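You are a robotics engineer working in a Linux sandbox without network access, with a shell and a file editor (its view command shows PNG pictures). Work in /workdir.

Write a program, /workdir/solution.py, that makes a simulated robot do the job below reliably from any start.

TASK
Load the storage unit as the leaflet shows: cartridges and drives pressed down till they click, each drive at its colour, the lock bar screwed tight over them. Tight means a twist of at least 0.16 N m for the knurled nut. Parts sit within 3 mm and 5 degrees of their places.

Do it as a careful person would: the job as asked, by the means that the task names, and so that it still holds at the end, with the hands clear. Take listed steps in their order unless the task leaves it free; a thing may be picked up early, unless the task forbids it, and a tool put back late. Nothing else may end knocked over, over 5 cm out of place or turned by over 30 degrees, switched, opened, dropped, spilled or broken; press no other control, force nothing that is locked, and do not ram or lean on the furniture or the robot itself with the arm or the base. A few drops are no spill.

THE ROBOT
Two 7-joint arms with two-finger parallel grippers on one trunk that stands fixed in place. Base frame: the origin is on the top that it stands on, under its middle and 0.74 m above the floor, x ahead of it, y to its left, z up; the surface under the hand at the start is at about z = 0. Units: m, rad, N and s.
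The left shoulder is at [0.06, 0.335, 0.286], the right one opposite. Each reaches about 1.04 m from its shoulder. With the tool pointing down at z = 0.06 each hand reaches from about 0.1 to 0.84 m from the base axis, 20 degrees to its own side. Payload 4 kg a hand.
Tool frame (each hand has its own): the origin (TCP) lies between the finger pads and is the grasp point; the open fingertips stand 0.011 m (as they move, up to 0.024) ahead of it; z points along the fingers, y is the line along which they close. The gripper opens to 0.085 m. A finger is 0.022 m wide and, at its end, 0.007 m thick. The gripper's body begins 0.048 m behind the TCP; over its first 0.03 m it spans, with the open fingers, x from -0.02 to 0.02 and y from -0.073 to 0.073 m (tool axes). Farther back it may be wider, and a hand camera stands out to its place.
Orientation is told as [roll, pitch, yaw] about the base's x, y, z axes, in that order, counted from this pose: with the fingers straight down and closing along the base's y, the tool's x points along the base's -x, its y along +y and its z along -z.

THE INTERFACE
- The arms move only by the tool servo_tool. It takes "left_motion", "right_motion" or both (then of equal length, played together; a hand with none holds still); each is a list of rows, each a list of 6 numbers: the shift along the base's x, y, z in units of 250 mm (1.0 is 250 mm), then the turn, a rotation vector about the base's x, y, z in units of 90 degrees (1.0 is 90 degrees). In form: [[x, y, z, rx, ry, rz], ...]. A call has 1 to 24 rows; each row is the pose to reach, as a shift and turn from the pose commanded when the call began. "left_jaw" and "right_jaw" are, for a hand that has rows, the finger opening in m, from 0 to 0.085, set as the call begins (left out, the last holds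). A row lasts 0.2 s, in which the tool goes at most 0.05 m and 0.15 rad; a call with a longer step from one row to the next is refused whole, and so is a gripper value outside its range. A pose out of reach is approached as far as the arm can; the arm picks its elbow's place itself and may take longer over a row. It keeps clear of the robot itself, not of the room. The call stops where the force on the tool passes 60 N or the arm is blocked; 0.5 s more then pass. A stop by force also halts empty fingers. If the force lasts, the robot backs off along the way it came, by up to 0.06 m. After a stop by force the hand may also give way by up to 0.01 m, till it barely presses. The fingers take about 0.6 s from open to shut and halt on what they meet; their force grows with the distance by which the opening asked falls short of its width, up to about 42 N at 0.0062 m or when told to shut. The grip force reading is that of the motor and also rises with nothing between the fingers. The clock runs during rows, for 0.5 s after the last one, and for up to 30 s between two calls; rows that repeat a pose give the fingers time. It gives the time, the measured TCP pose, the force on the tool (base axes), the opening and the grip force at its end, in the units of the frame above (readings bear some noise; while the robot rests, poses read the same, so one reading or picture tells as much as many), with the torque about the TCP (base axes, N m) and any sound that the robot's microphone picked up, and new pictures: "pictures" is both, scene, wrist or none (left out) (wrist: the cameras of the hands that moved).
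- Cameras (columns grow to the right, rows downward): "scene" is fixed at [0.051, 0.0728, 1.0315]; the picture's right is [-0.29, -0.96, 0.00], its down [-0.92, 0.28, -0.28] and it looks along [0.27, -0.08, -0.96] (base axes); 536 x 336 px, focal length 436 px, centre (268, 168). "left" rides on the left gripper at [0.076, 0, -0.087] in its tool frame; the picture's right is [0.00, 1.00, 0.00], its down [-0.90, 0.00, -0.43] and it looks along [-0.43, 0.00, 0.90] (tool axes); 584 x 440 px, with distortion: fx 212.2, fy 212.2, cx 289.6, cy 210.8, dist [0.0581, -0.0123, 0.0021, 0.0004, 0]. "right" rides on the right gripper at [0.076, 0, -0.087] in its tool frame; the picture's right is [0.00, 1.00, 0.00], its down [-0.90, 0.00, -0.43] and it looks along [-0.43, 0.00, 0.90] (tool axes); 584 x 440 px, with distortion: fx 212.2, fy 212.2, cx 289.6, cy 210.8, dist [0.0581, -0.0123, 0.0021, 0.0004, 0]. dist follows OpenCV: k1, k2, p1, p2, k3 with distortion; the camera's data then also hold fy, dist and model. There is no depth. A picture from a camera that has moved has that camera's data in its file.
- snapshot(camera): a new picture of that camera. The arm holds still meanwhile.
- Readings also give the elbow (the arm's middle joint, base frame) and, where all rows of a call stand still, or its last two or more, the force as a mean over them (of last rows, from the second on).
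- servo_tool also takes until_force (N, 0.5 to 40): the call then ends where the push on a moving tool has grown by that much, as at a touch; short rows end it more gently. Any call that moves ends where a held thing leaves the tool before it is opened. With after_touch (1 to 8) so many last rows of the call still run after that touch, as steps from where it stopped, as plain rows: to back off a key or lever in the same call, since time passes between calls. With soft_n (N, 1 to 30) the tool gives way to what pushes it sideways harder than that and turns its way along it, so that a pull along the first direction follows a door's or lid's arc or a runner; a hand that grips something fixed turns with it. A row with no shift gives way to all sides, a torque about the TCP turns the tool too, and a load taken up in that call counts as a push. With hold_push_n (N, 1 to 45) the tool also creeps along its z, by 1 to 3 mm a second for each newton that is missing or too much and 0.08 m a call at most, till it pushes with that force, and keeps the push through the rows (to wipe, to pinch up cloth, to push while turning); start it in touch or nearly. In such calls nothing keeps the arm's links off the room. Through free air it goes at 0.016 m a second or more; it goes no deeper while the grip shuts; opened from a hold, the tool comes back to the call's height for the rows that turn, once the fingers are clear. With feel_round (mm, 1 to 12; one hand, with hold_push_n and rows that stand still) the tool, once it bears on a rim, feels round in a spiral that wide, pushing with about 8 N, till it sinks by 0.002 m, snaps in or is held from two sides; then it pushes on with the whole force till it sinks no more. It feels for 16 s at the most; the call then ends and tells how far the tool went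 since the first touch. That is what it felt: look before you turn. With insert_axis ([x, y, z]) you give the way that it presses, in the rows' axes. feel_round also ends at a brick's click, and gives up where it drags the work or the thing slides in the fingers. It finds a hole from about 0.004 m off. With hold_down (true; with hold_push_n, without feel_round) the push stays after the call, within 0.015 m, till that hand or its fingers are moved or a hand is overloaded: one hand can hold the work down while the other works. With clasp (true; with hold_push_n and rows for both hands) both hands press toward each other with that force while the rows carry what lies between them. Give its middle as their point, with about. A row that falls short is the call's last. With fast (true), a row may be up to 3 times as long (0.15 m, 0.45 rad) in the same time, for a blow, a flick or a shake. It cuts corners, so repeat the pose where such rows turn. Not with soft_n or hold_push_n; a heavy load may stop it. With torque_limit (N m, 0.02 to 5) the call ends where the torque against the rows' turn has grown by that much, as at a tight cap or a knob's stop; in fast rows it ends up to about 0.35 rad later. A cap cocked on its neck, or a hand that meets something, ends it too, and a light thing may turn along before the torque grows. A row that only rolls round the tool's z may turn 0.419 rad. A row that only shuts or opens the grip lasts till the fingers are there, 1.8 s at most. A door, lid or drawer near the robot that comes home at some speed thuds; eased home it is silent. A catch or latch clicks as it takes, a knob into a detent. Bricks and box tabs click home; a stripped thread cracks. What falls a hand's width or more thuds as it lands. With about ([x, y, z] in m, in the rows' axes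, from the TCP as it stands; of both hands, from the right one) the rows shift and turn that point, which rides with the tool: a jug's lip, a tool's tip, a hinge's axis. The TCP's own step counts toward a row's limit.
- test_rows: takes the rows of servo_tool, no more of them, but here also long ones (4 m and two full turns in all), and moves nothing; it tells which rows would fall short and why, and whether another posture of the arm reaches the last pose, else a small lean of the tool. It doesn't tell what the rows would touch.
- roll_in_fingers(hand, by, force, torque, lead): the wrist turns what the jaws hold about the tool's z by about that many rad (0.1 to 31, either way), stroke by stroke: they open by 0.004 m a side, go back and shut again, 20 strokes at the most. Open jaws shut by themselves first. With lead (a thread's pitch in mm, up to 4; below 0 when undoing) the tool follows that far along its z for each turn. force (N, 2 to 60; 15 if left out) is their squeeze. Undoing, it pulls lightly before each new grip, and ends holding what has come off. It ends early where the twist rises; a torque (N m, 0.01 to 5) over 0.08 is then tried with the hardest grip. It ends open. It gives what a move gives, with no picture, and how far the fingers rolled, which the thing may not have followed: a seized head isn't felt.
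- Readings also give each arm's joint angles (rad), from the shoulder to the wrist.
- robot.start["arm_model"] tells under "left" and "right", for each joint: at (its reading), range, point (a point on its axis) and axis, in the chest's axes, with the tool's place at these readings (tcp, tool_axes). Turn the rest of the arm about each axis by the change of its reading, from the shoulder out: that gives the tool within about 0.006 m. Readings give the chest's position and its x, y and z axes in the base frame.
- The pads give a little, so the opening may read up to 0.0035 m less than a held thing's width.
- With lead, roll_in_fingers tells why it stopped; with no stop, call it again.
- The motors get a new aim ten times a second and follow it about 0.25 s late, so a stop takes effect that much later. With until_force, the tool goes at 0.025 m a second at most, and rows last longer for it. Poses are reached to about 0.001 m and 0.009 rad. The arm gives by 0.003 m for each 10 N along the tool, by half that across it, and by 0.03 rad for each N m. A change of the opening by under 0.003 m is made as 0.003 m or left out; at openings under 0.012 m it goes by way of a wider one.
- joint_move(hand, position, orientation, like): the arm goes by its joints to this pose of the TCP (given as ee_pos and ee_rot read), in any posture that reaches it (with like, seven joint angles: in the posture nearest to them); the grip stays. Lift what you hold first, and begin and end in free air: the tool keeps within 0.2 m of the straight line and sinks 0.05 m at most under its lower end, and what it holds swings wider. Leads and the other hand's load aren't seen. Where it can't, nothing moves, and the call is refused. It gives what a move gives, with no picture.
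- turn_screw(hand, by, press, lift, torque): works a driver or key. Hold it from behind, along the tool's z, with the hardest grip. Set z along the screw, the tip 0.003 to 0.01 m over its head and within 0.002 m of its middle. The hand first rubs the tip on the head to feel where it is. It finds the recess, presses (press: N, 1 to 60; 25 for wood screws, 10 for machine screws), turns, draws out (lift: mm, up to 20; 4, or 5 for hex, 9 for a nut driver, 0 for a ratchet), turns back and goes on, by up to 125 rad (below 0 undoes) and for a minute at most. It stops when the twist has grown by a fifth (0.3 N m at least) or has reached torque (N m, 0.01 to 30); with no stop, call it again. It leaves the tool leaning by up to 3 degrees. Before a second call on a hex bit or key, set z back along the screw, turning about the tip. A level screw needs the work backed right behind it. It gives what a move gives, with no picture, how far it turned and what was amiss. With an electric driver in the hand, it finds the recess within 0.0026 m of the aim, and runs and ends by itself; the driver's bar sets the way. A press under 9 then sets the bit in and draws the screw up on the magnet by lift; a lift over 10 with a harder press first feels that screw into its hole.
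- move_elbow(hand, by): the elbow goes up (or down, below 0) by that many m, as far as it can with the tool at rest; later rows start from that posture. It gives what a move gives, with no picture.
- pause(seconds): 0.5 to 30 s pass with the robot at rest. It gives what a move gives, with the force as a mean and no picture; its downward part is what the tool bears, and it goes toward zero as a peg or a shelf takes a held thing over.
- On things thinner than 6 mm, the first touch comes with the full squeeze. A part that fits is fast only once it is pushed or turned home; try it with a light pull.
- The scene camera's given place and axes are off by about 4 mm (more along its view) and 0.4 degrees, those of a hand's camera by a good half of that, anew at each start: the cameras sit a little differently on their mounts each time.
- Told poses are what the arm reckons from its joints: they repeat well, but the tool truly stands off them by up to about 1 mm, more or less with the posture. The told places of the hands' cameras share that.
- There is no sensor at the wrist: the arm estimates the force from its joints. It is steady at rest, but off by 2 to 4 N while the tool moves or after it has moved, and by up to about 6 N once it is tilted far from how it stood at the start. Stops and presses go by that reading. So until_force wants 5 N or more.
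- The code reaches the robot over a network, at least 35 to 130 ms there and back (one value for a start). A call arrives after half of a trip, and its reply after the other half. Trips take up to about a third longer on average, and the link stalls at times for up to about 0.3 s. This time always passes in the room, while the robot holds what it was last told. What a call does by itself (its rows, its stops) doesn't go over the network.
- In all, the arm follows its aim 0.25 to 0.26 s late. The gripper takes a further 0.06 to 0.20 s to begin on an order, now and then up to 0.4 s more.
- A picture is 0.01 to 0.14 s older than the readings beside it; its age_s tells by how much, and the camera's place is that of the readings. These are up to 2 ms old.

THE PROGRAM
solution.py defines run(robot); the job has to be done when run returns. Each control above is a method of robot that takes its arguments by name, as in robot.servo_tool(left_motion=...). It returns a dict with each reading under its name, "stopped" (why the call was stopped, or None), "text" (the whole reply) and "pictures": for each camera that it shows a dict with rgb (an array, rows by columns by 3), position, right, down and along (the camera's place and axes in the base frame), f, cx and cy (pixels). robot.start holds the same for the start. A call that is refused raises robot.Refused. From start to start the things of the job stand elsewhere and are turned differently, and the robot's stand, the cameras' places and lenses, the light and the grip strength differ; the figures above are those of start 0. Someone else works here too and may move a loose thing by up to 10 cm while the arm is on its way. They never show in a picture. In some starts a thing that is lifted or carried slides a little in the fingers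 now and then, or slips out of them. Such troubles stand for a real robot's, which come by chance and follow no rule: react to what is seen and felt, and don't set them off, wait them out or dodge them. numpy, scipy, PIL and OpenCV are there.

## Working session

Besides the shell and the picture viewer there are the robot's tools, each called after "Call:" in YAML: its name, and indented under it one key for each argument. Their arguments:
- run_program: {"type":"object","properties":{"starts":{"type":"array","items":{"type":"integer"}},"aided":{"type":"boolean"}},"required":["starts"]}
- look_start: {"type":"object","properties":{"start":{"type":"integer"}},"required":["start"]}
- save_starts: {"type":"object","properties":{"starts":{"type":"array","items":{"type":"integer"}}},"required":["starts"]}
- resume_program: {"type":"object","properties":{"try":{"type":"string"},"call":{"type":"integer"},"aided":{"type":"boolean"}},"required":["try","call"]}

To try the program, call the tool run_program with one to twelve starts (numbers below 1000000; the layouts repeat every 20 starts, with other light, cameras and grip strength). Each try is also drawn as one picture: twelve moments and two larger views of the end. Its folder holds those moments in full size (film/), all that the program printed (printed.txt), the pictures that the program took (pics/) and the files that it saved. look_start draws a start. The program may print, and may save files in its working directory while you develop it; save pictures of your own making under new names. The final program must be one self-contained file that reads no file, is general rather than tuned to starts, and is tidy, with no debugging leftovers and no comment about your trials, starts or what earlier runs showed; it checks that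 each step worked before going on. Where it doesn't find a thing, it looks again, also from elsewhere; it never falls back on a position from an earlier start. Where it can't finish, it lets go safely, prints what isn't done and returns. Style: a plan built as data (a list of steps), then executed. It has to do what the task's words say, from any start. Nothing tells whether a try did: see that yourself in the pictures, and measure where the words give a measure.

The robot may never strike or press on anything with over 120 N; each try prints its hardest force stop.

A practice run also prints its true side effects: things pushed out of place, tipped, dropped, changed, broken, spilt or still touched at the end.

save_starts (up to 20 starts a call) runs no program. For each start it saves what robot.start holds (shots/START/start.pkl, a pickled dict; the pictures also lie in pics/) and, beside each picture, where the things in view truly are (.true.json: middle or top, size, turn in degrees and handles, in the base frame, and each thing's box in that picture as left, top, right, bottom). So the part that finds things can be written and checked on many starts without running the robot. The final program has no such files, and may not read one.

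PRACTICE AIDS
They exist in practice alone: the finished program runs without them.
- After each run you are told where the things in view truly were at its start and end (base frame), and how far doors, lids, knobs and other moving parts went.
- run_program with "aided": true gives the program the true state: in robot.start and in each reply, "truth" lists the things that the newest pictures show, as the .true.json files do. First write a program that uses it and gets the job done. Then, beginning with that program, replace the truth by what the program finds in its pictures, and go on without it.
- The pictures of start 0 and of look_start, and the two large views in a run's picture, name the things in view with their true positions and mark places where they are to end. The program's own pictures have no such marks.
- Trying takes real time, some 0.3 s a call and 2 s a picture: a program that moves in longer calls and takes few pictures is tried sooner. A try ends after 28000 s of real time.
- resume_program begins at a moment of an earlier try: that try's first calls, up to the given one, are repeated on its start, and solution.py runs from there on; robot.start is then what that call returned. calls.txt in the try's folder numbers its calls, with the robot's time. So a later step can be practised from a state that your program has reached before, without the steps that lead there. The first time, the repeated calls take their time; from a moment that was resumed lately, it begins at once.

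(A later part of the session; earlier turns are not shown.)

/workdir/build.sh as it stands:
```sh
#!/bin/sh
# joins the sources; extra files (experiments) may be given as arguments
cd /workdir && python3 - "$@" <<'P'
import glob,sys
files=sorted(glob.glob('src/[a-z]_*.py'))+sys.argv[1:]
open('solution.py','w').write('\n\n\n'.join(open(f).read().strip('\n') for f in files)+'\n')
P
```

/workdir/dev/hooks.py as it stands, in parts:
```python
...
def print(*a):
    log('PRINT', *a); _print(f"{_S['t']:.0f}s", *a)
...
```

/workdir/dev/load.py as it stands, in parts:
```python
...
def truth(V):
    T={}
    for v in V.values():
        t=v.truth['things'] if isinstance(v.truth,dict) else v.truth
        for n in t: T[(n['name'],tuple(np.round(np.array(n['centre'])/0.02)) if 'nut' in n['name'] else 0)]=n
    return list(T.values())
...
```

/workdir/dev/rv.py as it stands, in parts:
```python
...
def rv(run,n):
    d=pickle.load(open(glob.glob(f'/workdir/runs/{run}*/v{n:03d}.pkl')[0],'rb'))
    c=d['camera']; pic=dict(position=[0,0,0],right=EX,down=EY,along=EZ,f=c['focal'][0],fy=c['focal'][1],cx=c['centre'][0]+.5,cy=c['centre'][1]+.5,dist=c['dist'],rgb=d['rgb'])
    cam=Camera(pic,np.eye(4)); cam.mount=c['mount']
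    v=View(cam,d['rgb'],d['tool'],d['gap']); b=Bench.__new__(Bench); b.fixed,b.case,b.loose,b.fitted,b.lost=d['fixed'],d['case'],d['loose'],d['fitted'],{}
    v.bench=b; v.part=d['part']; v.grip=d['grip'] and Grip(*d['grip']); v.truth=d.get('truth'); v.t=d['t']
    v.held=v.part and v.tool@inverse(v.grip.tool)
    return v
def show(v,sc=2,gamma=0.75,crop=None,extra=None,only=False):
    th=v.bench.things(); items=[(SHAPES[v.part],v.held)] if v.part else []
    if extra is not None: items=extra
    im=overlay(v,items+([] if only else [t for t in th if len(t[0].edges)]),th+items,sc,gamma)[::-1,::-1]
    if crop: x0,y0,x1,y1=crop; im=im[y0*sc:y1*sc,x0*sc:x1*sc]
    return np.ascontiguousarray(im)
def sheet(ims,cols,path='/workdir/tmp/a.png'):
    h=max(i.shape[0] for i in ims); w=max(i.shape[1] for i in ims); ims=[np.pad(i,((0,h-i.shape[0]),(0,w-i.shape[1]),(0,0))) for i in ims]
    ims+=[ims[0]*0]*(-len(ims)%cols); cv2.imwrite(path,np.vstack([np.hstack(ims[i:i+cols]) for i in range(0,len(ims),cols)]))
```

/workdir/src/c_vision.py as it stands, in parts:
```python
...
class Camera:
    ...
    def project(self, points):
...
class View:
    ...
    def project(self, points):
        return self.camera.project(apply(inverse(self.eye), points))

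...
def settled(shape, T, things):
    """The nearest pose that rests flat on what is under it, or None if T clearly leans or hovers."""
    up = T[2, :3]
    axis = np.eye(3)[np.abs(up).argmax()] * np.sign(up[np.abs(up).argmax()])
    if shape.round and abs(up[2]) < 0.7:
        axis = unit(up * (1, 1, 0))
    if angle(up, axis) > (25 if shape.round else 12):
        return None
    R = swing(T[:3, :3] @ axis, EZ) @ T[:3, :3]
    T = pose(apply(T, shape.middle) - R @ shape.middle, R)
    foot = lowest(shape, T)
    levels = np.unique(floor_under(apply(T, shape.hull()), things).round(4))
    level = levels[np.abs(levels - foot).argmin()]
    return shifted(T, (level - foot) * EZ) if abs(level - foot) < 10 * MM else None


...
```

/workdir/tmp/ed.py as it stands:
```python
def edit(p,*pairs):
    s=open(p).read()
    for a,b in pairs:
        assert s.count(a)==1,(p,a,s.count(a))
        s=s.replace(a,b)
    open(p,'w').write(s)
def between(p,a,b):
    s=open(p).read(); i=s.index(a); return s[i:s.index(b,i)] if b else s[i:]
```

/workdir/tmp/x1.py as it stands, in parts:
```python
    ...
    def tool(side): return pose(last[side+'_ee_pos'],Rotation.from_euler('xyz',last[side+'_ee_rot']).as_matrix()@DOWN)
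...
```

```bash
cd /workdir && python3 - <<'E'
exec(open('/workdir/tmp/ed.py').read())
edit('src/c_vision.py',('> (25 if shape.round else 12):','> (35 if shape.round else 20):'))
E
./build.sh dev/hooks.py && python3 -c "import ast;ast.parse(open('solution.py').read())" && cp -r src tmp/src_v2 && (nohup sh -c 'for i in $(seq 1 120); do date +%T; free -m | sed -n 2p; ps aux --sort=-rss | head -4 | cut -c1-150; sleep 60; done' > tmp/mon.txt 2>&1 &)
```

```text
(no output)
```

Call:
run_program:
  starts: [44,47,49,50,51,57,58,59,52,41,42,46]
  aided: true

```text
start 44: the program ran to its end; ended at 1186 s after 492 calls; force stops 0; side effects: none; picture: runs/012_start44/film.png
truly, at the start (base frame, m): lock bar middle [0.28, -0.25, 0.02], turned -90.0 degrees; green drive caddy middle [0.355, 0.186, 0.064], turned -90.0 degrees; red drive caddy middle [0.355, 0.29, 0.064], turned -90.0 degrees; blue drive caddy middle [0.355, 0.134, 0.064], turned -90.0 degrees; yellow drive caddy middle [0.355, 0.238, 0.064], turned -90.0 degrees; fan cartridge middle [0.452, -0.133, 0.019], turned 70.0 degrees; power cartridge middle [0.39, -0.3, 0.058], turned -90.0 degrees; knurled nut middle [0.115, -0.023, 0.007], turned -165.0 degrees; knurled nut middle [0.23, 0.242, 0.013], turned -23.0 degrees; storage case middle [0.355, -0.03, 0.078], turned -90.0 degrees; beige job board middle [0.355, -0.03, 0.008], turned -90.0 degrees; storage unit leaflet middle [0.631, -0.008, 0.133], turned -90.0 degrees
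truly, at the end (base frame, m): lock bar middle [0.355, -0.029, 0.138], turned -90.0 degrees; green drive caddy middle [0.355, 0.006, 0.074], turned -90.0 degrees; red drive caddy middle [0.355, -0.018, 0.074], turned -90.0 degrees; blue drive caddy middle [0.355, -0.042, 0.074], turned -90.0 degrees; yellow drive caddy middle [0.355, -0.066, 0.074], turned -90.0 degrees; fan cartridge middle [0.355, 0.062, 0.068], turned 90.0 degrees; power cartridge middle [0.355, -0.122, 0.068], turned -90.0 degrees; knurled nut middle [0.355, 0.03, 0.15], turned 65.0 degrees; knurled nut middle [0.355, -0.09, 0.15], turned 36.0 degrees
1186s Done: every part is in its place, latched and screwed tight.

start 47: the program ran to its end; ended at 1180 s after 485 calls; force stops 0; side effects: none; picture: runs/012_start47/film.png
truly, at the start (base frame, m): lock bar middle [0.28, -0.25, 0.02], turned -90.0 degrees; green drive caddy middle [0.355, 0.186, 0.064], turned -90.0 degrees; red drive caddy middle [0.355, 0.29, 0.064], turned -90.0 degrees; blue drive caddy middle [0.355, 0.134, 0.064], turned -90.0 degrees; yellow drive caddy middle [0.355, 0.238, 0.064], turned -90.0 degrees; fan cartridge middle [0.453, -0.14, 0.019], turned 71.0 degrees; power cartridge middle [0.39, -0.3, 0.058], turned -90.0 degrees; knurled nut middle [0.226, 0.013, 0.013], turned -54.0 degrees; knurled nut middle [0.15, -0.055, 0.007], turned 36.0 degrees; storage case middle [0.355, -0.03, 0.078], turned -90.0 degrees; storage unit leaflet middle [0.63, -0.03, 0.133], turned -90.0 degrees; beige job board middle [0.355, -0.03, 0.008], turned -90.0 degrees
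truly, at the end (base frame, m): lock bar middle [0.355, -0.029, 0.138], turned -90.0 degrees; green drive caddy middle [0.355, 0.006, 0.074], turned -90.0 degrees; red drive caddy middle [0.355, -0.018, 0.074], turned -90.0 degrees; blue drive caddy middle [0.355, -0.042, 0.074], turned -90.0 degrees; yellow drive caddy middle [0.355, -0.066, 0.074], turned -90.0 degrees; fan cartridge middle [0.355, 0.062, 0.068], turned 90.0 degrees; power cartridge middle [0.355, -0.122, 0.068], turned -90.0 degrees; knurled nut middle [0.355, 0.03, 0.15], turned -75.0 degrees; knurled nut middle [0.355, -0.09, 0.15], turned 35.0 degrees
1180s Done: every part is in its place, latched and screwed tight.

start 49: the program ran to its end; ended at 1125 s after 459 calls; force stops 0; side effects: none; picture: runs/012_start49/film.png
truly, at the start (base frame, m): lock bar middle [0.28, -0.25, 0.02], turned -90.0 degrees; green drive caddy middle [0.355, 0.186, 0.064], turned -90.0 degrees; red drive caddy middle [0.355, 0.29, 0.064], turned -90.0 degrees; blue drive caddy middle [0.355, 0.134, 0.064], turned -90.0 degrees; yellow drive caddy middle [0.355, 0.238, 0.064], turned -90.0 degrees; fan cartridge middle [0.39, -0.21, 0.058], turned -90.0 degrees; power cartridge middle [0.39, -0.3, 0.058], turned -90.0 degrees; knurled nut middle [0.212, 0.207, 0.013], turned -174.0 degrees; knurled nut middle [0.244, -0.074, 0.013], turned 36.0 degrees; storage unit leaflet middle [0.63, -0.03, 0.133], turned -90.0 degrees; storage case middle [0.355, -0.03, 0.078], turned -90.0 degrees; beige job board middle [0.355, -0.03, 0.008], turned -90.0 degrees
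truly, at the end (base frame, m): lock bar middle [0.355, -0.029, 0.138], turned -90.0 degrees; green drive caddy middle [0.355, 0.006, 0.074], turned -90.0 degrees; red drive caddy middle [0.355, -0.018, 0.074], turned -90.0 degrees; blue drive caddy middle [0.355, -0.042, 0.074], turned -90.0 degrees; yellow drive caddy middle [0.355, -0.066, 0.074], turned -90.0 degrees; fan cartridge middle [0.355, 0.062, 0.068], turned -90.0 degrees; power cartridge middle [0.355, -0.122, 0.068], turned -90.0 degrees; knurled nut middle [0.355, -0.09, 0.15], turned 161.0 degrees; knurled nut middle [0.355, 0.03, 0.15], turned 82.0 degrees
1125s Done: every part is in its place, latched and screwed tight.

start 50: the program ran to its end; ended at 1137 s after 490 calls; force stops 0; side effects: none; picture: runs/012_start50/film.png
truly, at the start (base frame, m): lock bar middle [0.28, -0.25, 0.02], turned -90.0 degrees; green drive caddy middle [0.355, 0.186, 0.064], turned -90.0 degrees; red drive caddy middle [0.355, 0.29, 0.064], turned -90.0 degrees; blue drive caddy middle [0.355, 0.134, 0.064], turned -90.0 degrees; yellow drive caddy middle [0.355, 0.238, 0.064], turned -90.0 degrees; fan cartridge middle [0.461, -0.177, 0.019], turned 94.0 degrees; power cartridge middle [0.39, -0.3, 0.058], turned -90.0 degrees; knurled nut middle [0.231, 0.0, 0.013], turned 133.0 degrees; knurled nut middle [0.212, -0.062, 0.013], turned 63.0 degrees; storage case middle [0.355, -0.03, 0.078], turned -90.0 degrees; storage unit leaflet middle [0.631, -0.058, 0.133], turned -90.0 degrees; beige job board middle [0.355, -0.03, 0.008], turned -90.0 degrees
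truly, at the end (base frame, m): lock bar middle [0.355, -0.029, 0.138], turned -90.0 degrees; green drive caddy middle [0.355, 0.006, 0.074], turned -90.0 degrees; red drive caddy middle [0.355, -0.018, 0.074], turned -90.0 degrees; blue drive caddy middle [0.355, -0.042, 0.074], turned -90.0 degrees; yellow drive caddy middle [0.355, -0.066, 0.074], turned -90.0 degrees; fan cartridge middle [0.355, 0.062, 0.068], turned 90.0 degrees; power cartridge middle [0.355, -0.122, 0.068], turned -90.0 degrees; knurled nut middle [0.355, -0.09, 0.15], turned 96.0 degrees; knurled nut middle [0.355, 0.03, 0.15], turned 7.0 degrees
1137s Done: every part is in its place, latched and screwed tight.

start 51: the program ran to its end; ended at 1333 s after 569 calls; force stops 0; side effects: none; picture: runs/012_start51/film.png
truly, at the start (base frame, m): lock bar middle [0.23, -0.3, 0.02], turned -90.0 degrees; green drive caddy middle [0.305, 0.136, 0.064], turned -90.0 degrees; red drive caddy middle [0.305, 0.24, 0.064], turned -90.0 degrees; blue drive caddy middle [0.305, 0.084, 0.064], turned -90.0 degrees; yellow drive caddy middle [0.305, 0.188, 0.064], turned -90.0 degrees; fan cartridge middle [0.414, -0.164, 0.019], turned 12.0 degrees; power cartridge middle [0.34, -0.35, 0.058], turned -90.0 degrees; knurled nut middle [0.133, -0.089, 0.007], turned -177.0 degrees; knurled nut middle [0.2, -0.001, 0.013], turned -38.0 degrees; storage unit leaflet middle [0.58, -0.08, 0.133], turned -90.0 degrees; storage case middle [0.305, -0.08, 0.078], turned -90.0 degrees; beige job board middle [0.305, -0.08, 0.008], turned -90.0 degrees
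truly, at the end (base frame, m): lock bar middle [0.305, -0.081, 0.138], turned -90.0 degrees; green drive caddy middle [0.305, -0.044, 0.074], turned -90.0 degrees; red drive caddy middle [0.305, -0.068, 0.074], turned -90.0 degrees; blue drive caddy middle [0.305, -0.092, 0.074], turned -90.0 degrees; yellow drive caddy middle [0.305, -0.116, 0.074], turned -90.0 degrees; fan cartridge middle [0.305, 0.012, 0.068], turned 90.0 degrees; power cartridge middle [0.305, -0.172, 0.068], turned -90.0 degrees; knurled nut middle [0.305, -0.02, 0.15], turned 145.0 degrees; knurled nut middle [0.305, -0.14, 0.15], turned -149.0 degrees
334s fan: it slipped out of the fingers
1333s Done: every part is in its place, latched and screwed tight.

start 57: the program ran to its end; ended at 1184 s after 483 calls; force stops 0; side effects: none; picture: runs/012_start57/film.png
truly, at the start (base frame, m): lock bar middle [0.28, -0.3, 0.02], turned -90.0 degrees; green drive caddy middle [0.355, 0.136, 0.064], turned -90.0 degrees; red drive caddy middle [0.355, 0.24, 0.064], turned -90.0 degrees; blue drive caddy middle [0.355, 0.084, 0.064], turned -90.0 degrees; yellow drive caddy middle [0.355, 0.188, 0.064], turned -90.0 degrees; fan cartridge middle [0.39, -0.26, 0.058], turned -90.0 degrees; power cartridge middle [0.366, -0.406, 0.022], turned 175.0 degrees; knurled nut middle [0.268, -0.137, 0.013], turned -49.0 degrees; knurled nut middle [0.267, -0.064, 0.013], turned -119.0 degrees; storage case middle [0.355, -0.08, 0.078], turned -90.0 degrees; storage unit leaflet middle [0.632, -0.096, 0.133], turned -90.0 degrees; beige job board middle [0.355, -0.08, 0.008], turned -90.0 degrees
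truly, at the end (base frame, m): lock bar middle [0.355, -0.08, 0.138], turned -90.0 degrees; green drive caddy middle [0.355, -0.044, 0.074], turned -90.0 degrees; red drive caddy middle [0.355, -0.068, 0.074], turned -90.0 degrees; blue drive caddy middle [0.355, -0.092, 0.074], turned -90.0 degrees; yellow drive caddy middle [0.355, -0.116, 0.074], turned -90.0 degrees; fan cartridge middle [0.355, 0.012, 0.068], turned -90.0 degrees; power cartridge middle [0.355, -0.172, 0.068], turned 90.0 degrees; knurled nut middle [0.355, -0.14, 0.15], turned 178.0 degrees; knurled nut middle [0.355, -0.02, 0.15], turned 105.0 degrees; storage case middle [0.355, -0.08, 0.078], turned -90.0 degrees
1184s Done: every part is in its place, latched and screwed tight.

start 58: the program ran to its end; ended at 1197 s after 515 calls; force stops 0; side effects: none; picture: runs/012_start58/film.png
truly, at the start (base frame, m): lock bar middle [0.28, -0.2, 0.02], turned -90.0 degrees; green drive caddy middle [0.355, 0.236, 0.064], turned -90.0 degrees; red drive caddy middle [0.355, 0.34, 0.064], turned -90.0 degrees; blue drive caddy middle [0.355, 0.184, 0.064], turned -90.0 degrees; yellow drive caddy middle [0.355, 0.288, 0.064], turned -90.0 degrees; fan cartridge middle [0.463, -0.135, 0.019], turned 80.0 degrees; power cartridge middle [0.465, -0.225, 0.022], turned 105.0 degrees; knurled nut middle [0.291, 0.237, 0.013], turned 77.0 degrees; knurled nut middle [0.219, 0.139, 0.013], turned 57.0 degrees; storage unit leaflet middle [0.63, 0.02, 0.133], turned -90.0 degrees; storage case middle [0.355, 0.02, 0.078], turned -90.0 degrees; beige job board middle [0.355, 0.02, 0.008], turned -90.0 degrees
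truly, at the end (base frame, m): lock bar middle [0.355, 0.021, 0.138], turned -90.0 degrees; green drive caddy middle [0.355, 0.056, 0.074], turned -90.0 degrees; red drive caddy middle [0.355, 0.032, 0.074], turned -90.0 degrees; blue drive caddy middle [0.355, 0.008, 0.074], turned -90.0 degrees; yellow drive caddy middle [0.355, -0.016, 0.074], turned -90.0 degrees; fan cartridge middle [0.355, 0.112, 0.068], turned -90.0 degrees; power cartridge middle [0.355, -0.072, 0.068], turned -90.0 degrees; knurled nut middle [0.355, -0.04, 0.15], turned 80.0 degrees; knurled nut middle [0.355, 0.08, 0.15], turned 34.0 degrees
1197s Done: every part is in its place, latched and screwed tight.

start 59: the program ran to its end; ended at 1205 s after 501 calls; force stops 0; side effects: none; picture: runs/012_start59/film.png
truly, at the start (base frame, m): lock bar middle [0.28, -0.25, 0.02], turned -90.0 degrees; green drive caddy middle [0.355, 0.186, 0.064], turned -90.0 degrees; red drive caddy middle [0.355, 0.29, 0.064], turned -90.0 degrees; blue drive caddy middle [0.355, 0.134, 0.064], turned -90.0 degrees; yellow drive caddy middle [0.355, 0.238, 0.064], turned -90.0 degrees; fan cartridge middle [0.464, -0.192, 0.019], turned -56.0 degrees; power cartridge middle [0.458, -0.328, 0.022], turned -78.0 degrees; knurled nut middle [0.232, -0.023, 0.013], turned 178.0 degrees; knurled nut middle [0.226, 0.104, 0.013], turned 171.0 degrees; storage unit leaflet middle [0.63, -0.03, 0.133], turned -90.0 degrees; storage case middle [0.355, -0.03, 0.078], turned -90.0 degrees; beige job board middle [0.355, -0.03, 0.008], turned -90.0 degrees
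truly, at the end (base frame, m): lock bar middle [0.355, -0.029, 0.138], turned -90.0 degrees; green drive caddy middle [0.355, 0.006, 0.074], turned -90.0 degrees; red drive caddy middle [0.355, -0.018, 0.074], turned -90.0 degrees; blue drive caddy middle [0.355, -0.042, 0.074], turned -90.0 degrees; yellow drive caddy middle [0.355, -0.066, 0.074], turned -90.0 degrees; fan cartridge middle [0.355, 0.062, 0.068], turned 90.0 degrees; power cartridge middle [0.355, -0.122, 0.068], turned 90.0 degrees; knurled nut middle [0.355, 0.03, 0.15], turned 141.0 degrees; knurled nut middle [0.355, -0.09, 0.15], turned 132.0 degrees
520s blue: the left hand was stopped on its way
1205s Done: every part is in its place, latched and screwed tight.

start 52: the program ran to its end; ended at 1240 s after 601 calls; force stops 0; side effects: none; picture: runs/012_start52/film.png
truly, at the start (base frame, m): lock bar middle [0.23, -0.2, 0.02], turned -90.0 degrees; green drive caddy middle [0.305, 0.236, 0.064], turned -90.0 degrees; red drive caddy middle [0.305, 0.34, 0.064], turned -90.0 degrees; blue drive caddy middle [0.305, 0.184, 0.064], turned -90.0 degrees; yellow drive caddy middle [0.305, 0.288, 0.064], turned -90.0 degrees; fan cartridge middle [0.418, -0.15, 0.019], turned 92.0 degrees; power cartridge middle [0.331, -0.309, 0.022], turned 15.0 degrees; knurled nut middle [0.151, 0.096, 0.013], turned 138.0 degrees; knurled nut middle [0.14, 0.272, 0.011], turned -123.0 degrees; storage case middle [0.305, 0.02, 0.078], turned -90.0 degrees; storage unit leaflet middle [0.58, 0.02, 0.133], turned -90.0 degrees; beige job board middle [0.305, 0.02, 0.008], turned -90.0 degrees
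truly, at the end (base frame, m): lock bar middle [0.305, 0.02, 0.138], turned -90.0 degrees; green drive caddy middle [0.305, 0.056, 0.074], turned -90.0 degrees; red drive caddy middle [0.305, 0.032, 0.074], turned -90.0 degrees; blue drive caddy middle [0.305, 0.008, 0.074], turned -90.0 degrees; yellow drive caddy middle [0.305, -0.016, 0.074], turned -90.0 degrees; fan cartridge middle [0.305, 0.112, 0.068], turned -90.0 degrees; power cartridge middle [0.305, -0.072, 0.068], turned 90.0 degrees; knurled nut middle [0.305, 0.08, 0.15], turned 130.0 degrees; knurled nut middle [0.138, 0.273, 0.01], turned -141.0 degrees
932s nut 2: it slipped out of the fingers
972s nut 2: there is no way to take it as it lies
1025s nut 2: there is no way to take it as it lies
1077s nut 2: there is no way to take it as it lies
1128s nut 2: there is no way to take it as it lies
1199s nut 2: there is no way to take it as it lies
1240s Not done: nut 2

start 41: the program ran to its end; ended at 1194 s after 485 calls; force stops 0; side effects: none; picture: runs/012_start41/film.png
truly, at the start (base frame, m): lock bar middle [0.28, -0.25, 0.02], turned -90.0 degrees; green drive caddy middle [0.355, 0.186, 0.064], turned -90.0 degrees; red drive caddy middle [0.355, 0.29, 0.064], turned -90.0 degrees; blue drive caddy middle [0.355, 0.134, 0.064], turned -90.0 degrees; yellow drive caddy middle [0.355, 0.238, 0.064], turned -90.0 degrees; fan cartridge middle [0.452, -0.141, 0.019], turned -85.0 degrees; power cartridge middle [0.458, -0.324, 0.022], turned -81.0 degrees; knurled nut middle [0.269, 0.276, 0.013], turned -107.0 degrees; knurled nut middle [0.227, 0.083, 0.013], turned -36.0 degrees; storage case middle [0.355, -0.03, 0.078], turned -90.0 degrees; storage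 unit leaflet middle [0.63, -0.03, 0.133], turned -90.0 degrees; beige job board middle [0.355, -0.03, 0.008], turned -90.0 degrees
truly, at the end (base frame, m): lock bar middle [0.355, -0.03, 0.138], turned -90.0 degrees; green drive caddy middle [0.355, 0.006, 0.074], turned -90.0 degrees; red drive caddy middle [0.355, -0.018, 0.074], turned -90.0 degrees; blue drive caddy middle [0.355, -0.042, 0.074], turned -90.0 degrees; yellow drive caddy middle [0.355, -0.066, 0.074], turned -90.0 degrees; fan cartridge middle [0.355, 0.062, 0.068], turned 90.0 degrees; power cartridge middle [0.355, -0.122, 0.068], turned 90.0 degrees; knurled nut middle [0.355, -0.09, 0.15], turned -109.0 degrees
1194s Done: every part is in its place, latched and screwed tight.

start 42: the program ran to its end; ended at 2442 s after 1083 calls; force stops 0; side effects: none; picture: runs/012_start42/film.png
truly, at the start (base frame, m): lock bar middle [0.28, -0.25, 0.02], turned -90.0 degrees; green drive caddy middle [0.355, 0.186, 0.064], turned -90.0 degrees; red drive caddy middle [0.355, 0.29, 0.064], turned -90.0 degrees; blue drive caddy middle [0.355, 0.134, 0.064], turned -90.0 degrees; yellow drive caddy middle [0.355, 0.238, 0.064], turned -90.0 degrees; fan cartridge middle [0.466, -0.153, 0.019], turned 33.0 degrees; power cartridge middle [0.46, -0.308, 0.022], turned -79.0 degrees; knurled nut middle [0.233, -0.112, 0.013], turned -166.0 degrees; knurled nut middle [0.225, 0.03, 0.013], turned -109.0 degrees; storage case middle [0.355, -0.03, 0.078], turned -90.0 degrees; storage unit leaflet middle [0.63, -0.03, 0.133], turned -90.0 degrees; beige job board middle [0.355, -0.03, 0.008], turned -90.0 degrees
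truly, at the end (base frame, m): lock bar middle [0.28, -0.25, 0.02], turned -90.0 degrees; green drive caddy middle [0.349, 0.008, 0.131], turned 90.0 degrees; red drive caddy middle [0.355, 0.29, 0.064], turned -90.0 degrees; blue drive caddy middle [0.355, 0.134, 0.064], turned -90.0 degrees; yellow drive caddy middle [0.355, 0.238, 0.064], turned -90.0 degrees; fan cartridge middle [0.355, 0.062, 0.068], turned 90.0 degrees; power cartridge middle [0.355, -0.122, 0.068], turned 90.0 degrees; knurled nut middle [0.233, -0.112, 0.013], turned -166.0 degrees; knurled nut middle [0.225, 0.03, 0.013], turned -109.0 degrees
308s fan: it slipped out of the fingers
496s green: the left hand was stopped on its way
877s green: the green can't be found
1257s green: the green can't be found
1639s green: the green can't be found
2016s green: the green can't be found
2401s green: the green can't be found
2442s Not done: green, red, blue, yellow, bar, nut 1, nut 2

start 46: the program ran to its end; ended at 1233 s after 513 calls; force stops 0; side effects: none; picture: runs/012_start46/film.png
truly, at the start (base frame, m): lock bar middle [0.23, -0.35, 0.02], turned -90.0 degrees; green drive caddy middle [0.305, 0.086, 0.064], turned -90.0 degrees; red drive caddy middle [0.305, 0.19, 0.064], turned -90.0 degrees; blue drive caddy middle [0.305, 0.034, 0.064], turned -90.0 degrees; yellow drive caddy middle [0.305, 0.138, 0.064], turned -90.0 degrees; fan cartridge middle [0.407, -0.254, 0.019], turned 113.0 degrees; power cartridge middle [0.374, -0.456, 0.022], turned 13.0 degrees; knurled nut middle [0.233, 0.083, 0.013], turned -130.0 degrees; knurled nut middle [0.137, 0.078, 0.01], turned 125.0 degrees; storage unit leaflet middle [0.58, -0.13, 0.133], turned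 -90.0 degrees; storage case middle [0.305, -0.13, 0.078], turned -90.0 degrees; beige job board middle [0.305, -0.13, 0.008], turned -90.0 degrees
truly, at the end (base frame, m): lock bar middle [0.305, -0.129, 0.138], turned -90.0 degrees; green drive caddy middle [0.305, -0.094, 0.074], turned -90.0 degrees; red drive caddy middle [0.305, -0.118, 0.074], turned -90.0 degrees; blue drive caddy middle [0.305, -0.142, 0.074], turned -90.0 degrees; yellow drive caddy middle [0.305, -0.166, 0.074], turned -90.0 degrees; fan cartridge middle [0.305, -0.038, 0.068], turned 90.0 degrees; power cartridge middle [0.305, -0.222, 0.068], turned -90.0 degrees; knurled nut middle [0.305, -0.07, 0.15], turned -156.0 degrees; knurled nut middle [0.305, -0.19, 0.15], turned -2.0 degrees; storage case middle [0.305, -0.13, 0.078], turned -90.0 degrees; storage unit leaflet middle [0.58, -0.13, 0.133], turned -90.0 degrees
1232s Done: every part is in its place, latched and screwed tight.
```

```bash
cd /workdir; sed -n 1,40p tmp/mon.txt | tail -12; pkill -f "seq 1 120"; awk '{t=$1+0} t>=455 && t<=640' runs/012_start42/log.txt | cut -c1-220; echo; awk '{t=$1+0} t>=490 && t<=600' runs/012_start59/log.txt | cut -c1-220; echo;  awk '{t=$1+0} t>=900 && t<=1030' runs/012_start52/log.txt | cut -c1-220
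```

```text
10:07:41
Mem:            3984        1617        2048          13         543        2367
USER       PID %CPU %MEM    VSZ   RSS TTY      STAT START   TIME COMMAND
10:08:41
Mem:            3984        1626        2051          13         531        2358
USER       PID %CPU %MEM    VSZ   RSS TTY      STAT START   TIME COMMAND
465s c219 p42 case [0.961 -0.947 -0.237] -0.278 0.427 0.961
470s c222 p42 pressed 30 0.298 [ snap]
475s c225 p42 move green left direct [0 0] 2.2 0.082 [0.000 0.000 90.7] lift 0.256
478s c228 p44 refresh green 2 [0.295 -0.108 0.000] 0.000 0.849 0.905 True
478s c228 p44 refresh red 2 [0.366 -0.517 0.000] 0.000 0.920 0.909 True
478s c228 p44 refresh blue 2 [0.125 -0.193 0.001] 0.000 0.850 0.842 True
478s c228 p44 refresh yellow 2 [0.042 0.136 -0.000] 0.000 0.963 0.958 True
485s c232 p44 reach False [-0.008 0.237 0.142]
486s c233 p44 gap 74.1 73.8
492s c237 p45 hold green [-33.5 0.003 9.5] [0.021 -23.2 0.008] 0.611
492s c237 p45 case [-0.919 0.140 0.206] -0.072 0.386 0.953
492s c237 p45 aim 56.8 23.7
496s c239 p45 PRINT green: the left hand was stopped on its way
528s c256 p48 case [-0.398 1.0 0.284] 0.213 0.370 0.719
528s c256 p48 in place green [0.040 0.003 -1.9] 0.177 0.330
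559s c269 p51 search green None
600s c282 p54 search green None
635s c294 p57 search green None

490s c255 p46 hold blue [-1.4 0.366 0.757] [-0.100 -0.247 0.061] 0.974
490s c255 p46 case [0.304 0.336 -0.054] -0.023 -0.391 0.991
490s c255 p46 aim 70.7 0.709
493s c258 p47 hold blue [0.241 0.173 0.186] [-0.074 0.234 0.046] 0.986
493s c258 p47 case [-0.113 -0.048 0.056] 0.032 -0.355 0.985
493s c258 p47 aim 0.242 0.112
495s c260 p47 lowered [0.635 -12.4 83.4] 
517s c262 p47 felt [-0.184 -14.4 15.7] 
520s c264 p47 PRINT blue: the left hand was stopped on its way
549s c277 p50 case [-0.170 -0.387 -0.205] -0.172 0.396 0.902
549s c277 p50 in place blue [-0.075 -0.188 0.578] 0.118 0.877
558s c281 p51 case [-0.114 0.348 0.102] -0.071 0.445 0.881
564s c286 p51 pressed 30 -0.910 [snap ]
576s c290 p51 move yellow left direct [0 0] 2.2 0.082 [0.000 0.000 90.7] lift 0.257
579s c293 p53 refresh yellow 2 [-0.932 0.134 -0.001] 0.000 0.942 0.971 True
585s c296 p53 reach False [-0.556 -0.098 -0.857]
586s c297 p53 gap 74.1 73.8
592s c301 p54 hold yellow [-0.501 0.033 1.7] [0.096 0.251 0.047] 0.977
592s c301 p54 case [0.937 0.283 0.053] -0.018 -0.359 0.992
592s c301 p54 aim 69.8 0.617
596s c305 p55 hold yellow [0.089 0.067 -0.039] [0.009 0.031 0.040] 0.973
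596s c305 p55 case [-0.631 -0.034 -0.084] -0.102 -0.294 0.956
596s c305 p55 aim 0.873 0.219

914s c394 p63 move nut 2 left [via [0.422 0.411 0.018] 90.0] [12 75] 1.4 0.038 [0.000 21.2 19.9] lift 0.069
916s c397 p65 refresh nut 2 2 [0.000 0.000 0.000] 35.4 0.000 0.948 False
916s c397 p65 search nut 2 [[0.139 0.273 0.013] 0.000]
921s c399 p65 move nut 2 left direct [0 45] 1.4 0.038 [13.0 0.000 30.6] lift 0.204
925s c402 p67 refresh nut 2 2 [0.567 0.198 -0.000] 0.000 0.762 0.768 True
930s c406 p67 reach False [-0.013 0.171 -0.733]
931s c407 p67 gap 19.6 23.6
932s c408 p67 STOP stopped in row 2 (left hand): the held thing left the tool; the commanded pose is now the measured one
932s c408 p67 PRINT nut 2: it slipped out of the fingers
956s c420 p70 case [0.945 -0.155 -0.143] -0.186 0.432 0.758
956s c420 p70 in place nut 2 [-0.038 -0.170 -0.319] 0.019 0.173
972s c428 p72 search nut 2 [[0.137 0.273 0.007] 0.000]
972s c428 p72 refresh nut 2 2 [-0.001 -0.041 -0.000] 0.000 0.606 0.726 True
972s c428 p72 PRINT nut 2: there is no way to take it as it lies
1009s c440 p75 case [-0.009 -0.179 -0.195] -0.382 0.456 0.741
1009s c440 p75 in place nut 2 [-0.208 -0.124 -0.844] 0.028 0.159
1025s c448 p77 search nut 2 [[0.138 0.273 0.007] 0.000]
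1025s c448 p77 refresh nut 2 2 [-0.005 -0.015 -0.000] 0.000 0.649 0.838 True
1025s c448 p77 PRINT nut 2: there is no way to take it as it lies
```

```bash
cd /workdir && cat > tmp/t22.py <<'E'
exec(open('/workdir/dev/rv.py').read())
def tr(v,key): return [t for t in (v.truth['things'] if isinstance(v.truth,dict) else v.truth) if key in t['name']]
ims=[]
for n in (44,45,46,47): 
    v=rv('012_start42',n); print(n,tr(v,'green'),v.tool[:3,3]); ims.append(show(v,1,only=n!=44))
for n in (63,65,67,72):
    v=rv('012_start52',n); print(n,tr(v,'nut'),v.tool[:3,3]); 
    p=v.project(np.array([0.138,0.273,0.01])).astype(int); x0,y0=np.clip(p[0]-73,0,584-146),np.clip(p[1]-55,0,330); ims.append(show(v,4,crop=(x0,y0,x0+146,y0+110)))
sheet(ims,2)
E
python3 tmp/t22.py | cut -c1-420; sed -n '/move nut 2/,+3p' runs/012_start52/log.txt | head -8 | cut -c1-200; grep -n "nut 2" runs/012_start52/log.txt | head -5 | cut -c1-200
```

```text
44 [{'name': 'green drive caddy', 'centre': [0.355, 0.186, 0.064], 'size': [0.015, 0.074, 0.116], 'yaw': -90.0, 'tilt': 0, 'foot_top_z': [0.006, 0.122]}] [0.354 0.185 0.167]
45 [{'name': 'green drive caddy', 'centre': [0.356, 0.02, 0.205], 'size': [0.015, 0.074, 0.116], 'yaw': -90.0, 'tilt': 20, 'foot_top_z': [0.148, 0.263]}] [0.356 0.006 0.256]
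46 [{'name': 'green drive caddy', 'centre': [0.349, 0.008, 0.131], 'size': [0.015, 0.074, 0.116], 'yaw': 90.0, 'tilt': 151, 'foot_top_z': [0.075, 0.186]}] [ 0.326 -0.031  0.22 ]
47 [{'name': 'green drive caddy', 'centre': [0.349, 0.008, 0.131], 'size': [0.015, 0.074, 0.116], 'yaw': 90.0, 'tilt': 151, 'foot_top_z': [0.075, 0.186]}] [ 0.355 -0.002  0.22 ]
63 [{'name': 'knurled nut', 'centre': [0.305, 0.08, 0.15], 'size': [0.024, 0.024, 0.014], 'yaw': 130.0, 'tilt': 0, 'foot_top_z': [0.143, 0.157]}, {'name': 'knurled nut', 'centre': [0.139, 0.272, 0.011], 'size': [0.024, 0.024, 0.014], 'yaw': -122.0, 'tilt': 35, 'foot_top_z': [-0.005, 0.026]}] [0.207 0.268 0.22 ]
65 [{'name': 'knurled nut', 'centre': [0.305, 0.08, 0.15], 'size': [0.024, 0.024, 0.014], 'yaw': 130.0, 'tilt': 0, 'foot_top_z': [0.143, 0.157]}, {'name': 'knurled nut', 'centre': [0.139, 0.272, 0.011], 'size': [0.024, 0.024, 0.014], 'yaw': -122.0, 'tilt': 35, 'foot_top_z': [-0.005, 0.026]}] [0.149 0.268 0.243]
67 [{'name': 'knurled nut', 'centre': [0.305, 0.08, 0.15], 'size': [0.024, 0.024, 0.014], 'yaw': 130.0, 'tilt': 0, 'foot_top_z': [0.143, 0.157]}, {'name': 'knurled nut', 'centre': [0.139, 0.272, 0.011], 'size': [0.024, 0.024, 0.014], 'yaw': -122.0, 'tilt': 35, 'foot_top_z': [-0.005, 0.026]}] [0.151 0.274 0.067]
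72 [{'name': 'knurled nut', 'centre': [0.305, 0.08, 0.15], 'size': [0.024, 0.024, 0.014], 'yaw': 130.0, 'tilt': 0, 'foot_top_z': [0.143, 0.157]}, {'name': 'knurled nut', 'centre': [0.138, 0.273, 0.01], 'size': [0.024, 0.024, 0.014], 'yaw': -141.0, 'tilt': 35, 'foot_top_z': [-0.004, 0.025]}] [0.221 0.268 0.22 ]
914s c394 p63 move nut 2 left [via [0.422 0.411 0.018] 90.0] [12 75] 1.4 0.038 [0.000 21.2 19.9] lift 0.069
916s c397 p65 refresh nut 2 2 [0.000 0.000 0.000] 35.4 0.000 0.948 False
916s c397 p65 search nut 2 [[0.139 0.273 0.013] 0.000]
921s c399 p65 move nut 2 left direct [0 45] 1.4 0.038 [13.0 0.000 30.6] lift 0.204
1197s c510 p92 move nut 2 left [via [0.422 0.411 0.018] 90.0] [16 90] 1.1 0.038 [-12.0 20.8 13.7] lift 0.372
1199s c513 p94 refresh nut 2 2 [0.000 0.000 0.000] 35.3 0.000 0.859 False
1199s c513 p94 search nut 2 [[0.137 0.274 0.007] 0.000]
1199s c513 p94 PRINT nut 2: there is no way to take it as it lies
24:144s c63 p15 search nut 2 [[0.136 0.275 0.008] 31.8]
26:144s c63 p15 refresh nut 2 3 [1.6 -2.5 -0.810] 0.000 0.481 0.338 True
27:144s c63 p15 search nut 2 [[0.138 0.273 0.010] 47.9]
114:517s c284 p48 refresh nut 2 2 [0.000 0.000 0.000] 47.9 0.000 0.432 False
115:517s c284 p48 search nut 2 None
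```

View /workdir/tmp/a.png

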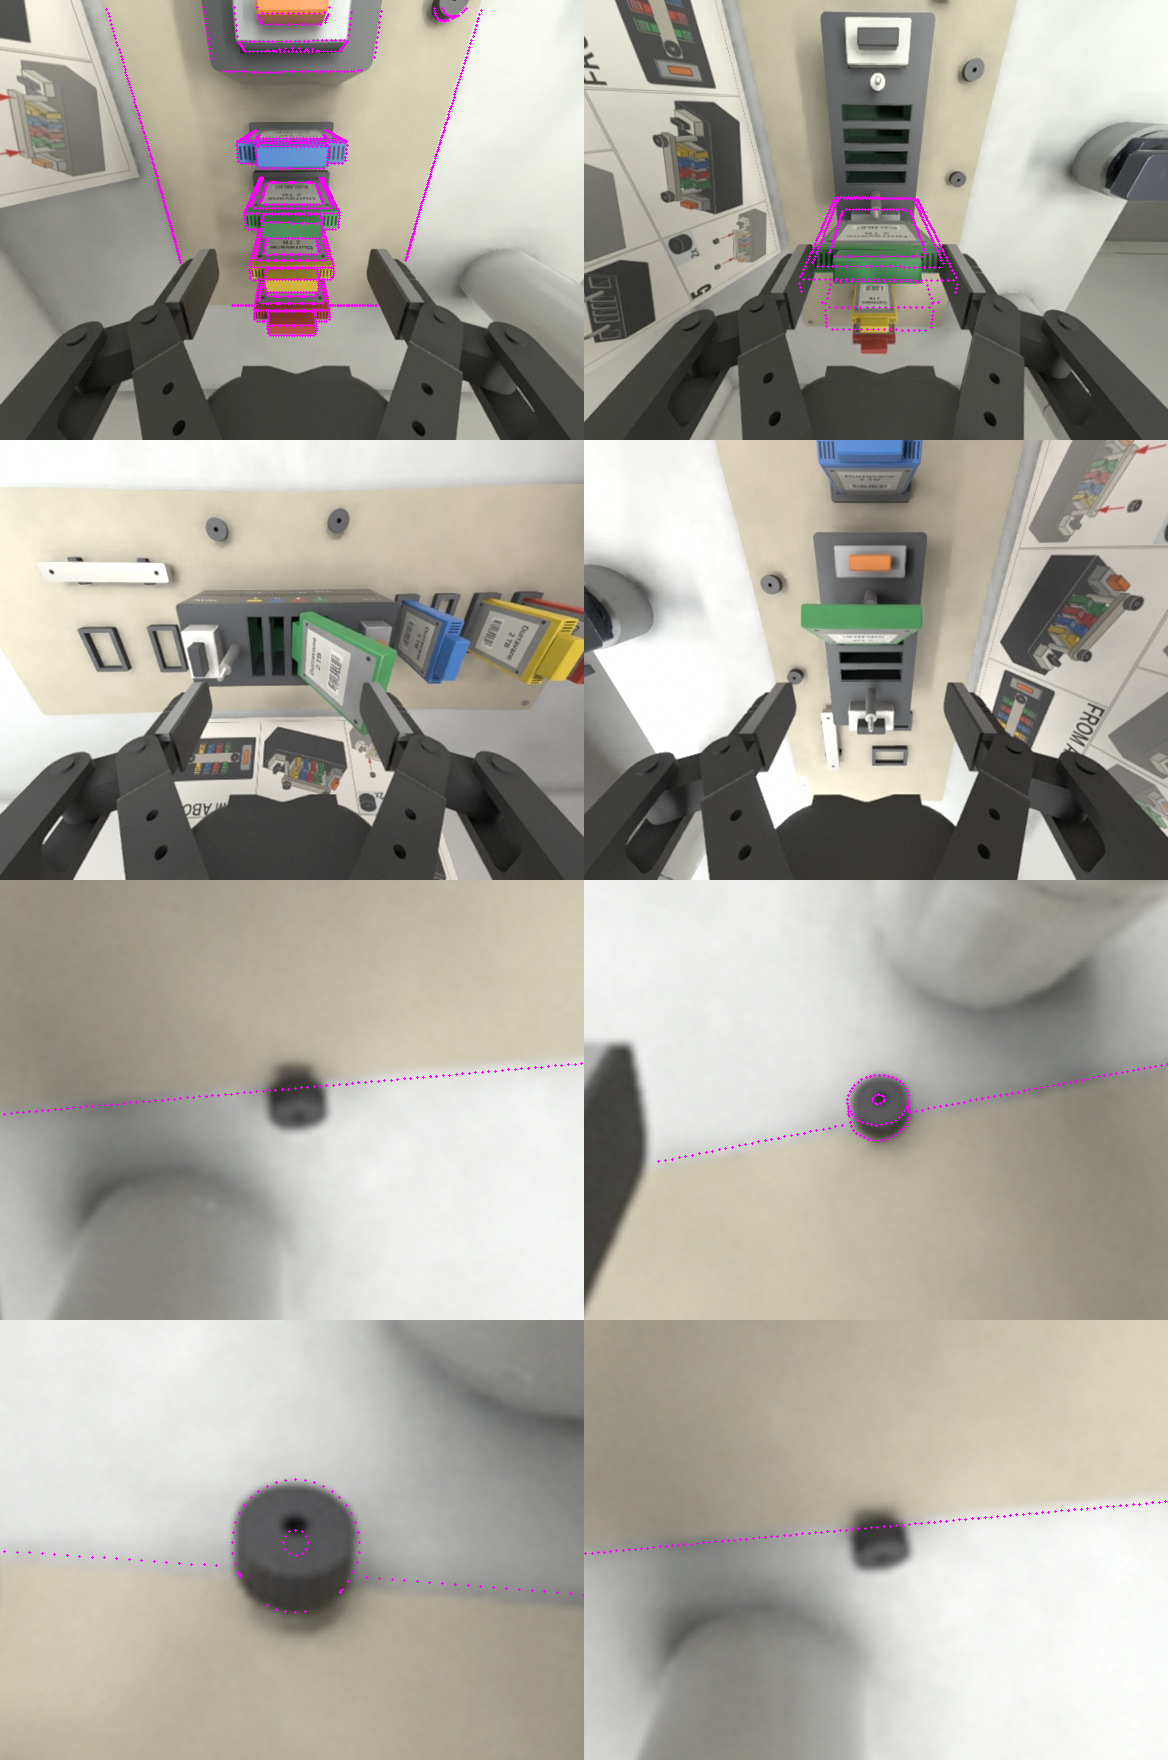

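```bash
cd /workdir && grep -H -E "felt" -B2 runs/012_*/log.txt | grep -E "felt|lowered" | sed 's/runs.012_start//; s/.log.txt//' | cut -c1-100; echo; grep -h lowered runs/012_*/log.txt | wc -l; grep -h pressed runs/012_*/log.txt | awk '{print $5, $6, ($7 $8 ~ /snap/)}' | sort -n -k2 | awk '{printf "%s:%s ", $1,$2}'; echo; grep -h " roll " runs/012_*/log.txt | awk '{printf "%s/%s ", $5,$6; if ($0 ~ /rose/) printf "! "}'; echo; grep -H -E "TEST|SHORT|refused|HEARD" runs/012_*/log.txt | cut -c1-240 | head -30; grep -h cpu runs/012_*/log.txt | awk '{printf "%s ", $5}'; echo; grep -h " hold " runs/012_*/log.txt | awk '{gsub(/[\[\]]/,""); k=($5=="nut")?1:0; x=$(6+k); z=$(8+k); p=$(10+k); if (x*x>6||z*z>6||p*p>9) print}'
```

```text
41-607s c329 p55 lowered [0.451 -0.384 149.9] 
41:616s c331 p55 felt [0.074 -1.3 134.5] 
46-283s c106 p22 lowered [0.157 -93.0 85.2] 
46:291s c108 p22 felt [-0.132 -91.5 31.3] 
46-566s c284 p48 lowered [-1.0 -11.1 85.5] 
46:576s c286 p48 felt [-0.521 -12.7 16.7] 
49-620s c336 p55 lowered [0.300 59.8 150.9] 
49:630s c338 p55 felt [0.595 59.2 149.0] 
51-774s c415 p73 lowered [-0.378 -0.318 148.5] 
51:782s c417 p73 felt [-0.579 -1.5 132.8] 
58-651s c378 p63 lowered [-0.050 59.0 149.5] 
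58:662s c380 p63 felt [-0.006 58.9 149.2] 
59-495s c260 p47 lowered [0.635 -12.4 83.4] 
59:517s c262 p47 felt [-0.184 -14.4 15.7] 

102
13:-1.7 30:-1.4 30:-1.3 13:-1.2 30:-1.2 13:-1.1 30:-1.1 30:-0.980 30:-0.934 30:-0.917 30:-0.910 30:-0.889 30:-0.829 30:-0.813 30:-0.811 30:-0.718 13:-0.697 13:-0.695 30:-0.691 30:-0.672 13:-0.667 30:-0.606 13:-0.569 30:-0.474 30:-0.438 30:-0.438 30:-0.428 30:-0.388 30:-0.387 30:-0.383 30:-0.366 30:-0.294 30:-0.281 13:-0.277 30:-0.276 30:-0.274 30:-0.271 13:-0.269 30:-0.266 30:-0.265 30:-0.262 30:-0.223 30:-0.182 30:-0.172 30:-0.165 30:-0.157 30:-0.149 30:-0.138 30:-0.132 13:-0.118 30:-0.110 30:-0.103 30:-0.077 30:-0.050 30:-0.006 30:0.009 30:0.014 30:0.024 30:0.037 30:0.042 30:0.055 13:0.057 30:0.076 30:0.080 30:0.087 30:0.120 30:0.129 30:0.172 30:0.194 30:0.209 30:0.233 30:0.269 30:0.298 30:0.368 30:0.411 30:0.532 30:0.606 30:0.687 30:0.838 
15.0/15.0 15.0/14.5 15.0/8.8 ! 13.6/0.035 ! 15.0/15.0 15.0/15.0 15.0/8.1 ! 8.4/0.017 ! 15.0/15.0 15.0/14.5 15.0/9.0 ! 9.1/0.035 ! 15.0/15.0 15.0/15.0 8.4/8.0 ! 2.0/0.017 ! 15.0/15.0 15.0/15.0 15.0/8.5 ! 12.4/0.035 ! 15.0/15.0 15.0/15.0 15.0/7.9 ! 9.6/0.035 ! 15.0/15.0 15.0/14.5 15.0/9.0 ! 12.0/0.035 ! 15.0/15.0 15.0/15.0 15.0/8.1 ! 10.5/0.017 ! 15.0/15.0 15.0/14.5 15.0/8.5 ! 15.0/0.017 ! 15.0/15.0 15.0/15.0 15.0/8.1 ! 13.2/0.035 ! 15.0/15.0 15.0/14.5 15.0/8.3 ! 11.5/0.017 ! 15.0/15.0 15.0/15.0 13.6/8.1 ! 5.5/0.035 ! 15.0/15.0 15.0/14.7 15.0/8.9 ! 13.7/0.017 ! 15.0/15.0 15.0/15.0 15.0/8.0 ! 15.0/0.017 ! 15.0/15.0 15.0/14.3 15.0/3.0 ! 12.1/5.5 ! 15.0/15.0 15.0/14.7 15.0/8.3 ! 13.2/0.017 ! 15.0/15.0 15.0/15.0 15.0/7.8 ! 10.2/0.017 ! 15.0/15.0 15.0/14.3 15.0/9.0 ! 15.0/0.017 ! 15.0/15.0 15.0/14.8 15.0/8.1 ! 13.7/0.035 ! 15.0/15.0 15.0/14.5 15.0/8.3 ! 15.0/0.035 ! 15.0/15.0 15.0/15.0 15.0/8.1 ! 11.0/0.017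 ! 
runs/012_start51/log.txt:334s c145 p28 HEARD thud
91.0 419.5 99.3 125.2 82.6 74.6 66.9 98.9 162.3 93.9 60.8 67.9 
599s c320 p54 hold bar 0.258 -0.055 -3.3 -0.024 0.966 0.017 0.987
492s c237 p45 hold green -33.5 0.003 9.5 0.021 -23.2 0.008 0.611
320s c152 p30 hold fan 0.001 0.054 4.3 -0.003 0.870 -0.001 0.877
331s c134 p26 hold fan -0.256 -0.018 3.0 -0.017 2.4 0.067 0.870
507s c240 p42 hold red -0.200 0.080 3.9 0.048 0.196 0.018 0.789
555s c275 p47 hold blue 25.7 -0.024 15.1 0.071 15.2 0.042 0.915
983s c432 p73 hold nut 2 -0.422 0.067 1.3 0.004 3.1 0.001 0.791
555s c288 p48 hold bar -0.513 -0.110 0.797 0.016 3.1 -0.032 0.867
590s c327 p54 hold bar -0.341 -0.076 -0.843 -0.010 4.9 0.003 0.759
431s c184 p38 hold fan 1.1 -0.022 -7.5 0.031 6.4 -0.039 0.844
461s c203 p41 hold fan -0.925 -0.058 -2.8 -0.013 -0.892 -0.031 0.914
608s c291 p54 hold red -0.431 0.059 4.9 0.057 0.327 0.024 0.912
534s c293 p49 hold yellow -0.710 -0.215 6.3 0.004 0.362 0.040 0.942
```

```bash
cd /workdir && awk '{t=$1+0} t>=300 && t<=440' runs/012_start51/log.txt | cut -c1-200; echo; awk '{t=$1+0} t>=290 && t<=400' runs/012_start42/log.txt | cut -c1-200
```

```text
300s c124 p25 gap 62.4 62.0
310s c129 p26 hold fan [-0.449 0.059 0.128] [-0.043 0.223 0.055] 0.920
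313s c132 p26 set down [-0.058 -0.180 0.165]
321s c136 p26 move fan right direct [1 0] 2.2 0.076 [0.000 0.000 91.1] lift 0.257
324s c139 p28 refresh fan 2 [1.3 -0.421 0.001] 0.000 0.966 0.963 True
328s c141 p28 reach False [0.075 0.090 -0.637]
329s c142 p28 gap 62.0 62.0
334s c145 p28 STOP stopped in row 6 (right hand): the held thing left the tool; the commanded pose is now the measured one
334s c145 p28 HEARD thud
334s c145 p28 PRINT fan: it slipped out of the fingers
356s c157 p31 case [-0.079 0.060 -0.240] -0.038 0.038 0.947
356s c157 p31 in place fan [0.108 0.156 2.5] 0.240 0.343
374s c165 p33 search fan [[0.491 -0.393 0.031] 90.0]
374s c165 p33 refresh bar 2 [0.222 -0.321 -0.000] 0.000 0.978 0.995 True
374s c165 p33 refresh fan 2 [0.040 0.093 -0.000] 90.0 0.516 0.469 True
374s c165 p33 search fan [[0.496 -0.381 0.031] 90.0]
393s c167 p33 move fan right [via [0.425 -0.459 0.006] 0.000] [2 -60] 2.1 0.040 [-28.4 0.000 61.9] lift 0.138
396s c170 p35 refresh fan 2 [0.809 0.281 -0.000] 90.0 0.500 0.363 True
396s c170 p35 search fan [[0.483 -0.403 0.033] 92.5]
415s c172 p35 move fan right [via [0.425 -0.407 0.037] 90.0] [2 -90] 2.2 0.040 [-8.3 0.000 50.0] lift 0.075
418s c175 p37 refresh fan 2 [2.3 0.841 -2.0] 90.0 0.786 0.690 True
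424s c179 p37 reach False [-0.192 0.609 0.063]
425s c180 p37 gap 26.1 26.0
431s c184 p38 hold fan [1.1 -0.022 -7.5] [0.031 6.4 -0.039] 0.844
435s c187 p38 set down [-0.849 0.076 -2.0]

296s c139 p26 move fan right [via [0.457 -0.409 0.006] 0.000] [1 -45] 2.3 0.076 [0.000 12.8 54.8] lift 0.111
300s c142 p28 refresh fan 2 [-0.722 1.5 0.001] 90.0 0.894 0.766 True
305s c146 p28 reach False [0.067 0.074 0.475]
306s c147 p28 gap 62.1 62.0
308s c149 p28 STOP stopped in row 2 (right hand): the held thing left the tool; the commanded pose is now the measured one
308s c149 p28 PRINT fan: it slipped out of the fingers
340s c161 p31 case [0.917 -0.214 -0.415] 0.110 0.361 0.947
340s c161 p31 in place fan [0.046 0.212 1.8] 0.391 0.274
374s c173 p34 search fan [[0.456 -0.412 0.019] 90.0]
374s c173 p34 refresh fan 3 [-0.000 -0.005 -0.000] 90.0 0.927 0.906 True
394s c175 p34 move fan right [via [0.457 -0.409 0.006] 0.000] [1 -45] 2.3 0.076 [0.000 12.8 54.8] lift 0.111
397s c178 p36 refresh fan 2 [-0.786 -0.114 -0.000] 90.0 0.871 0.769 True
```

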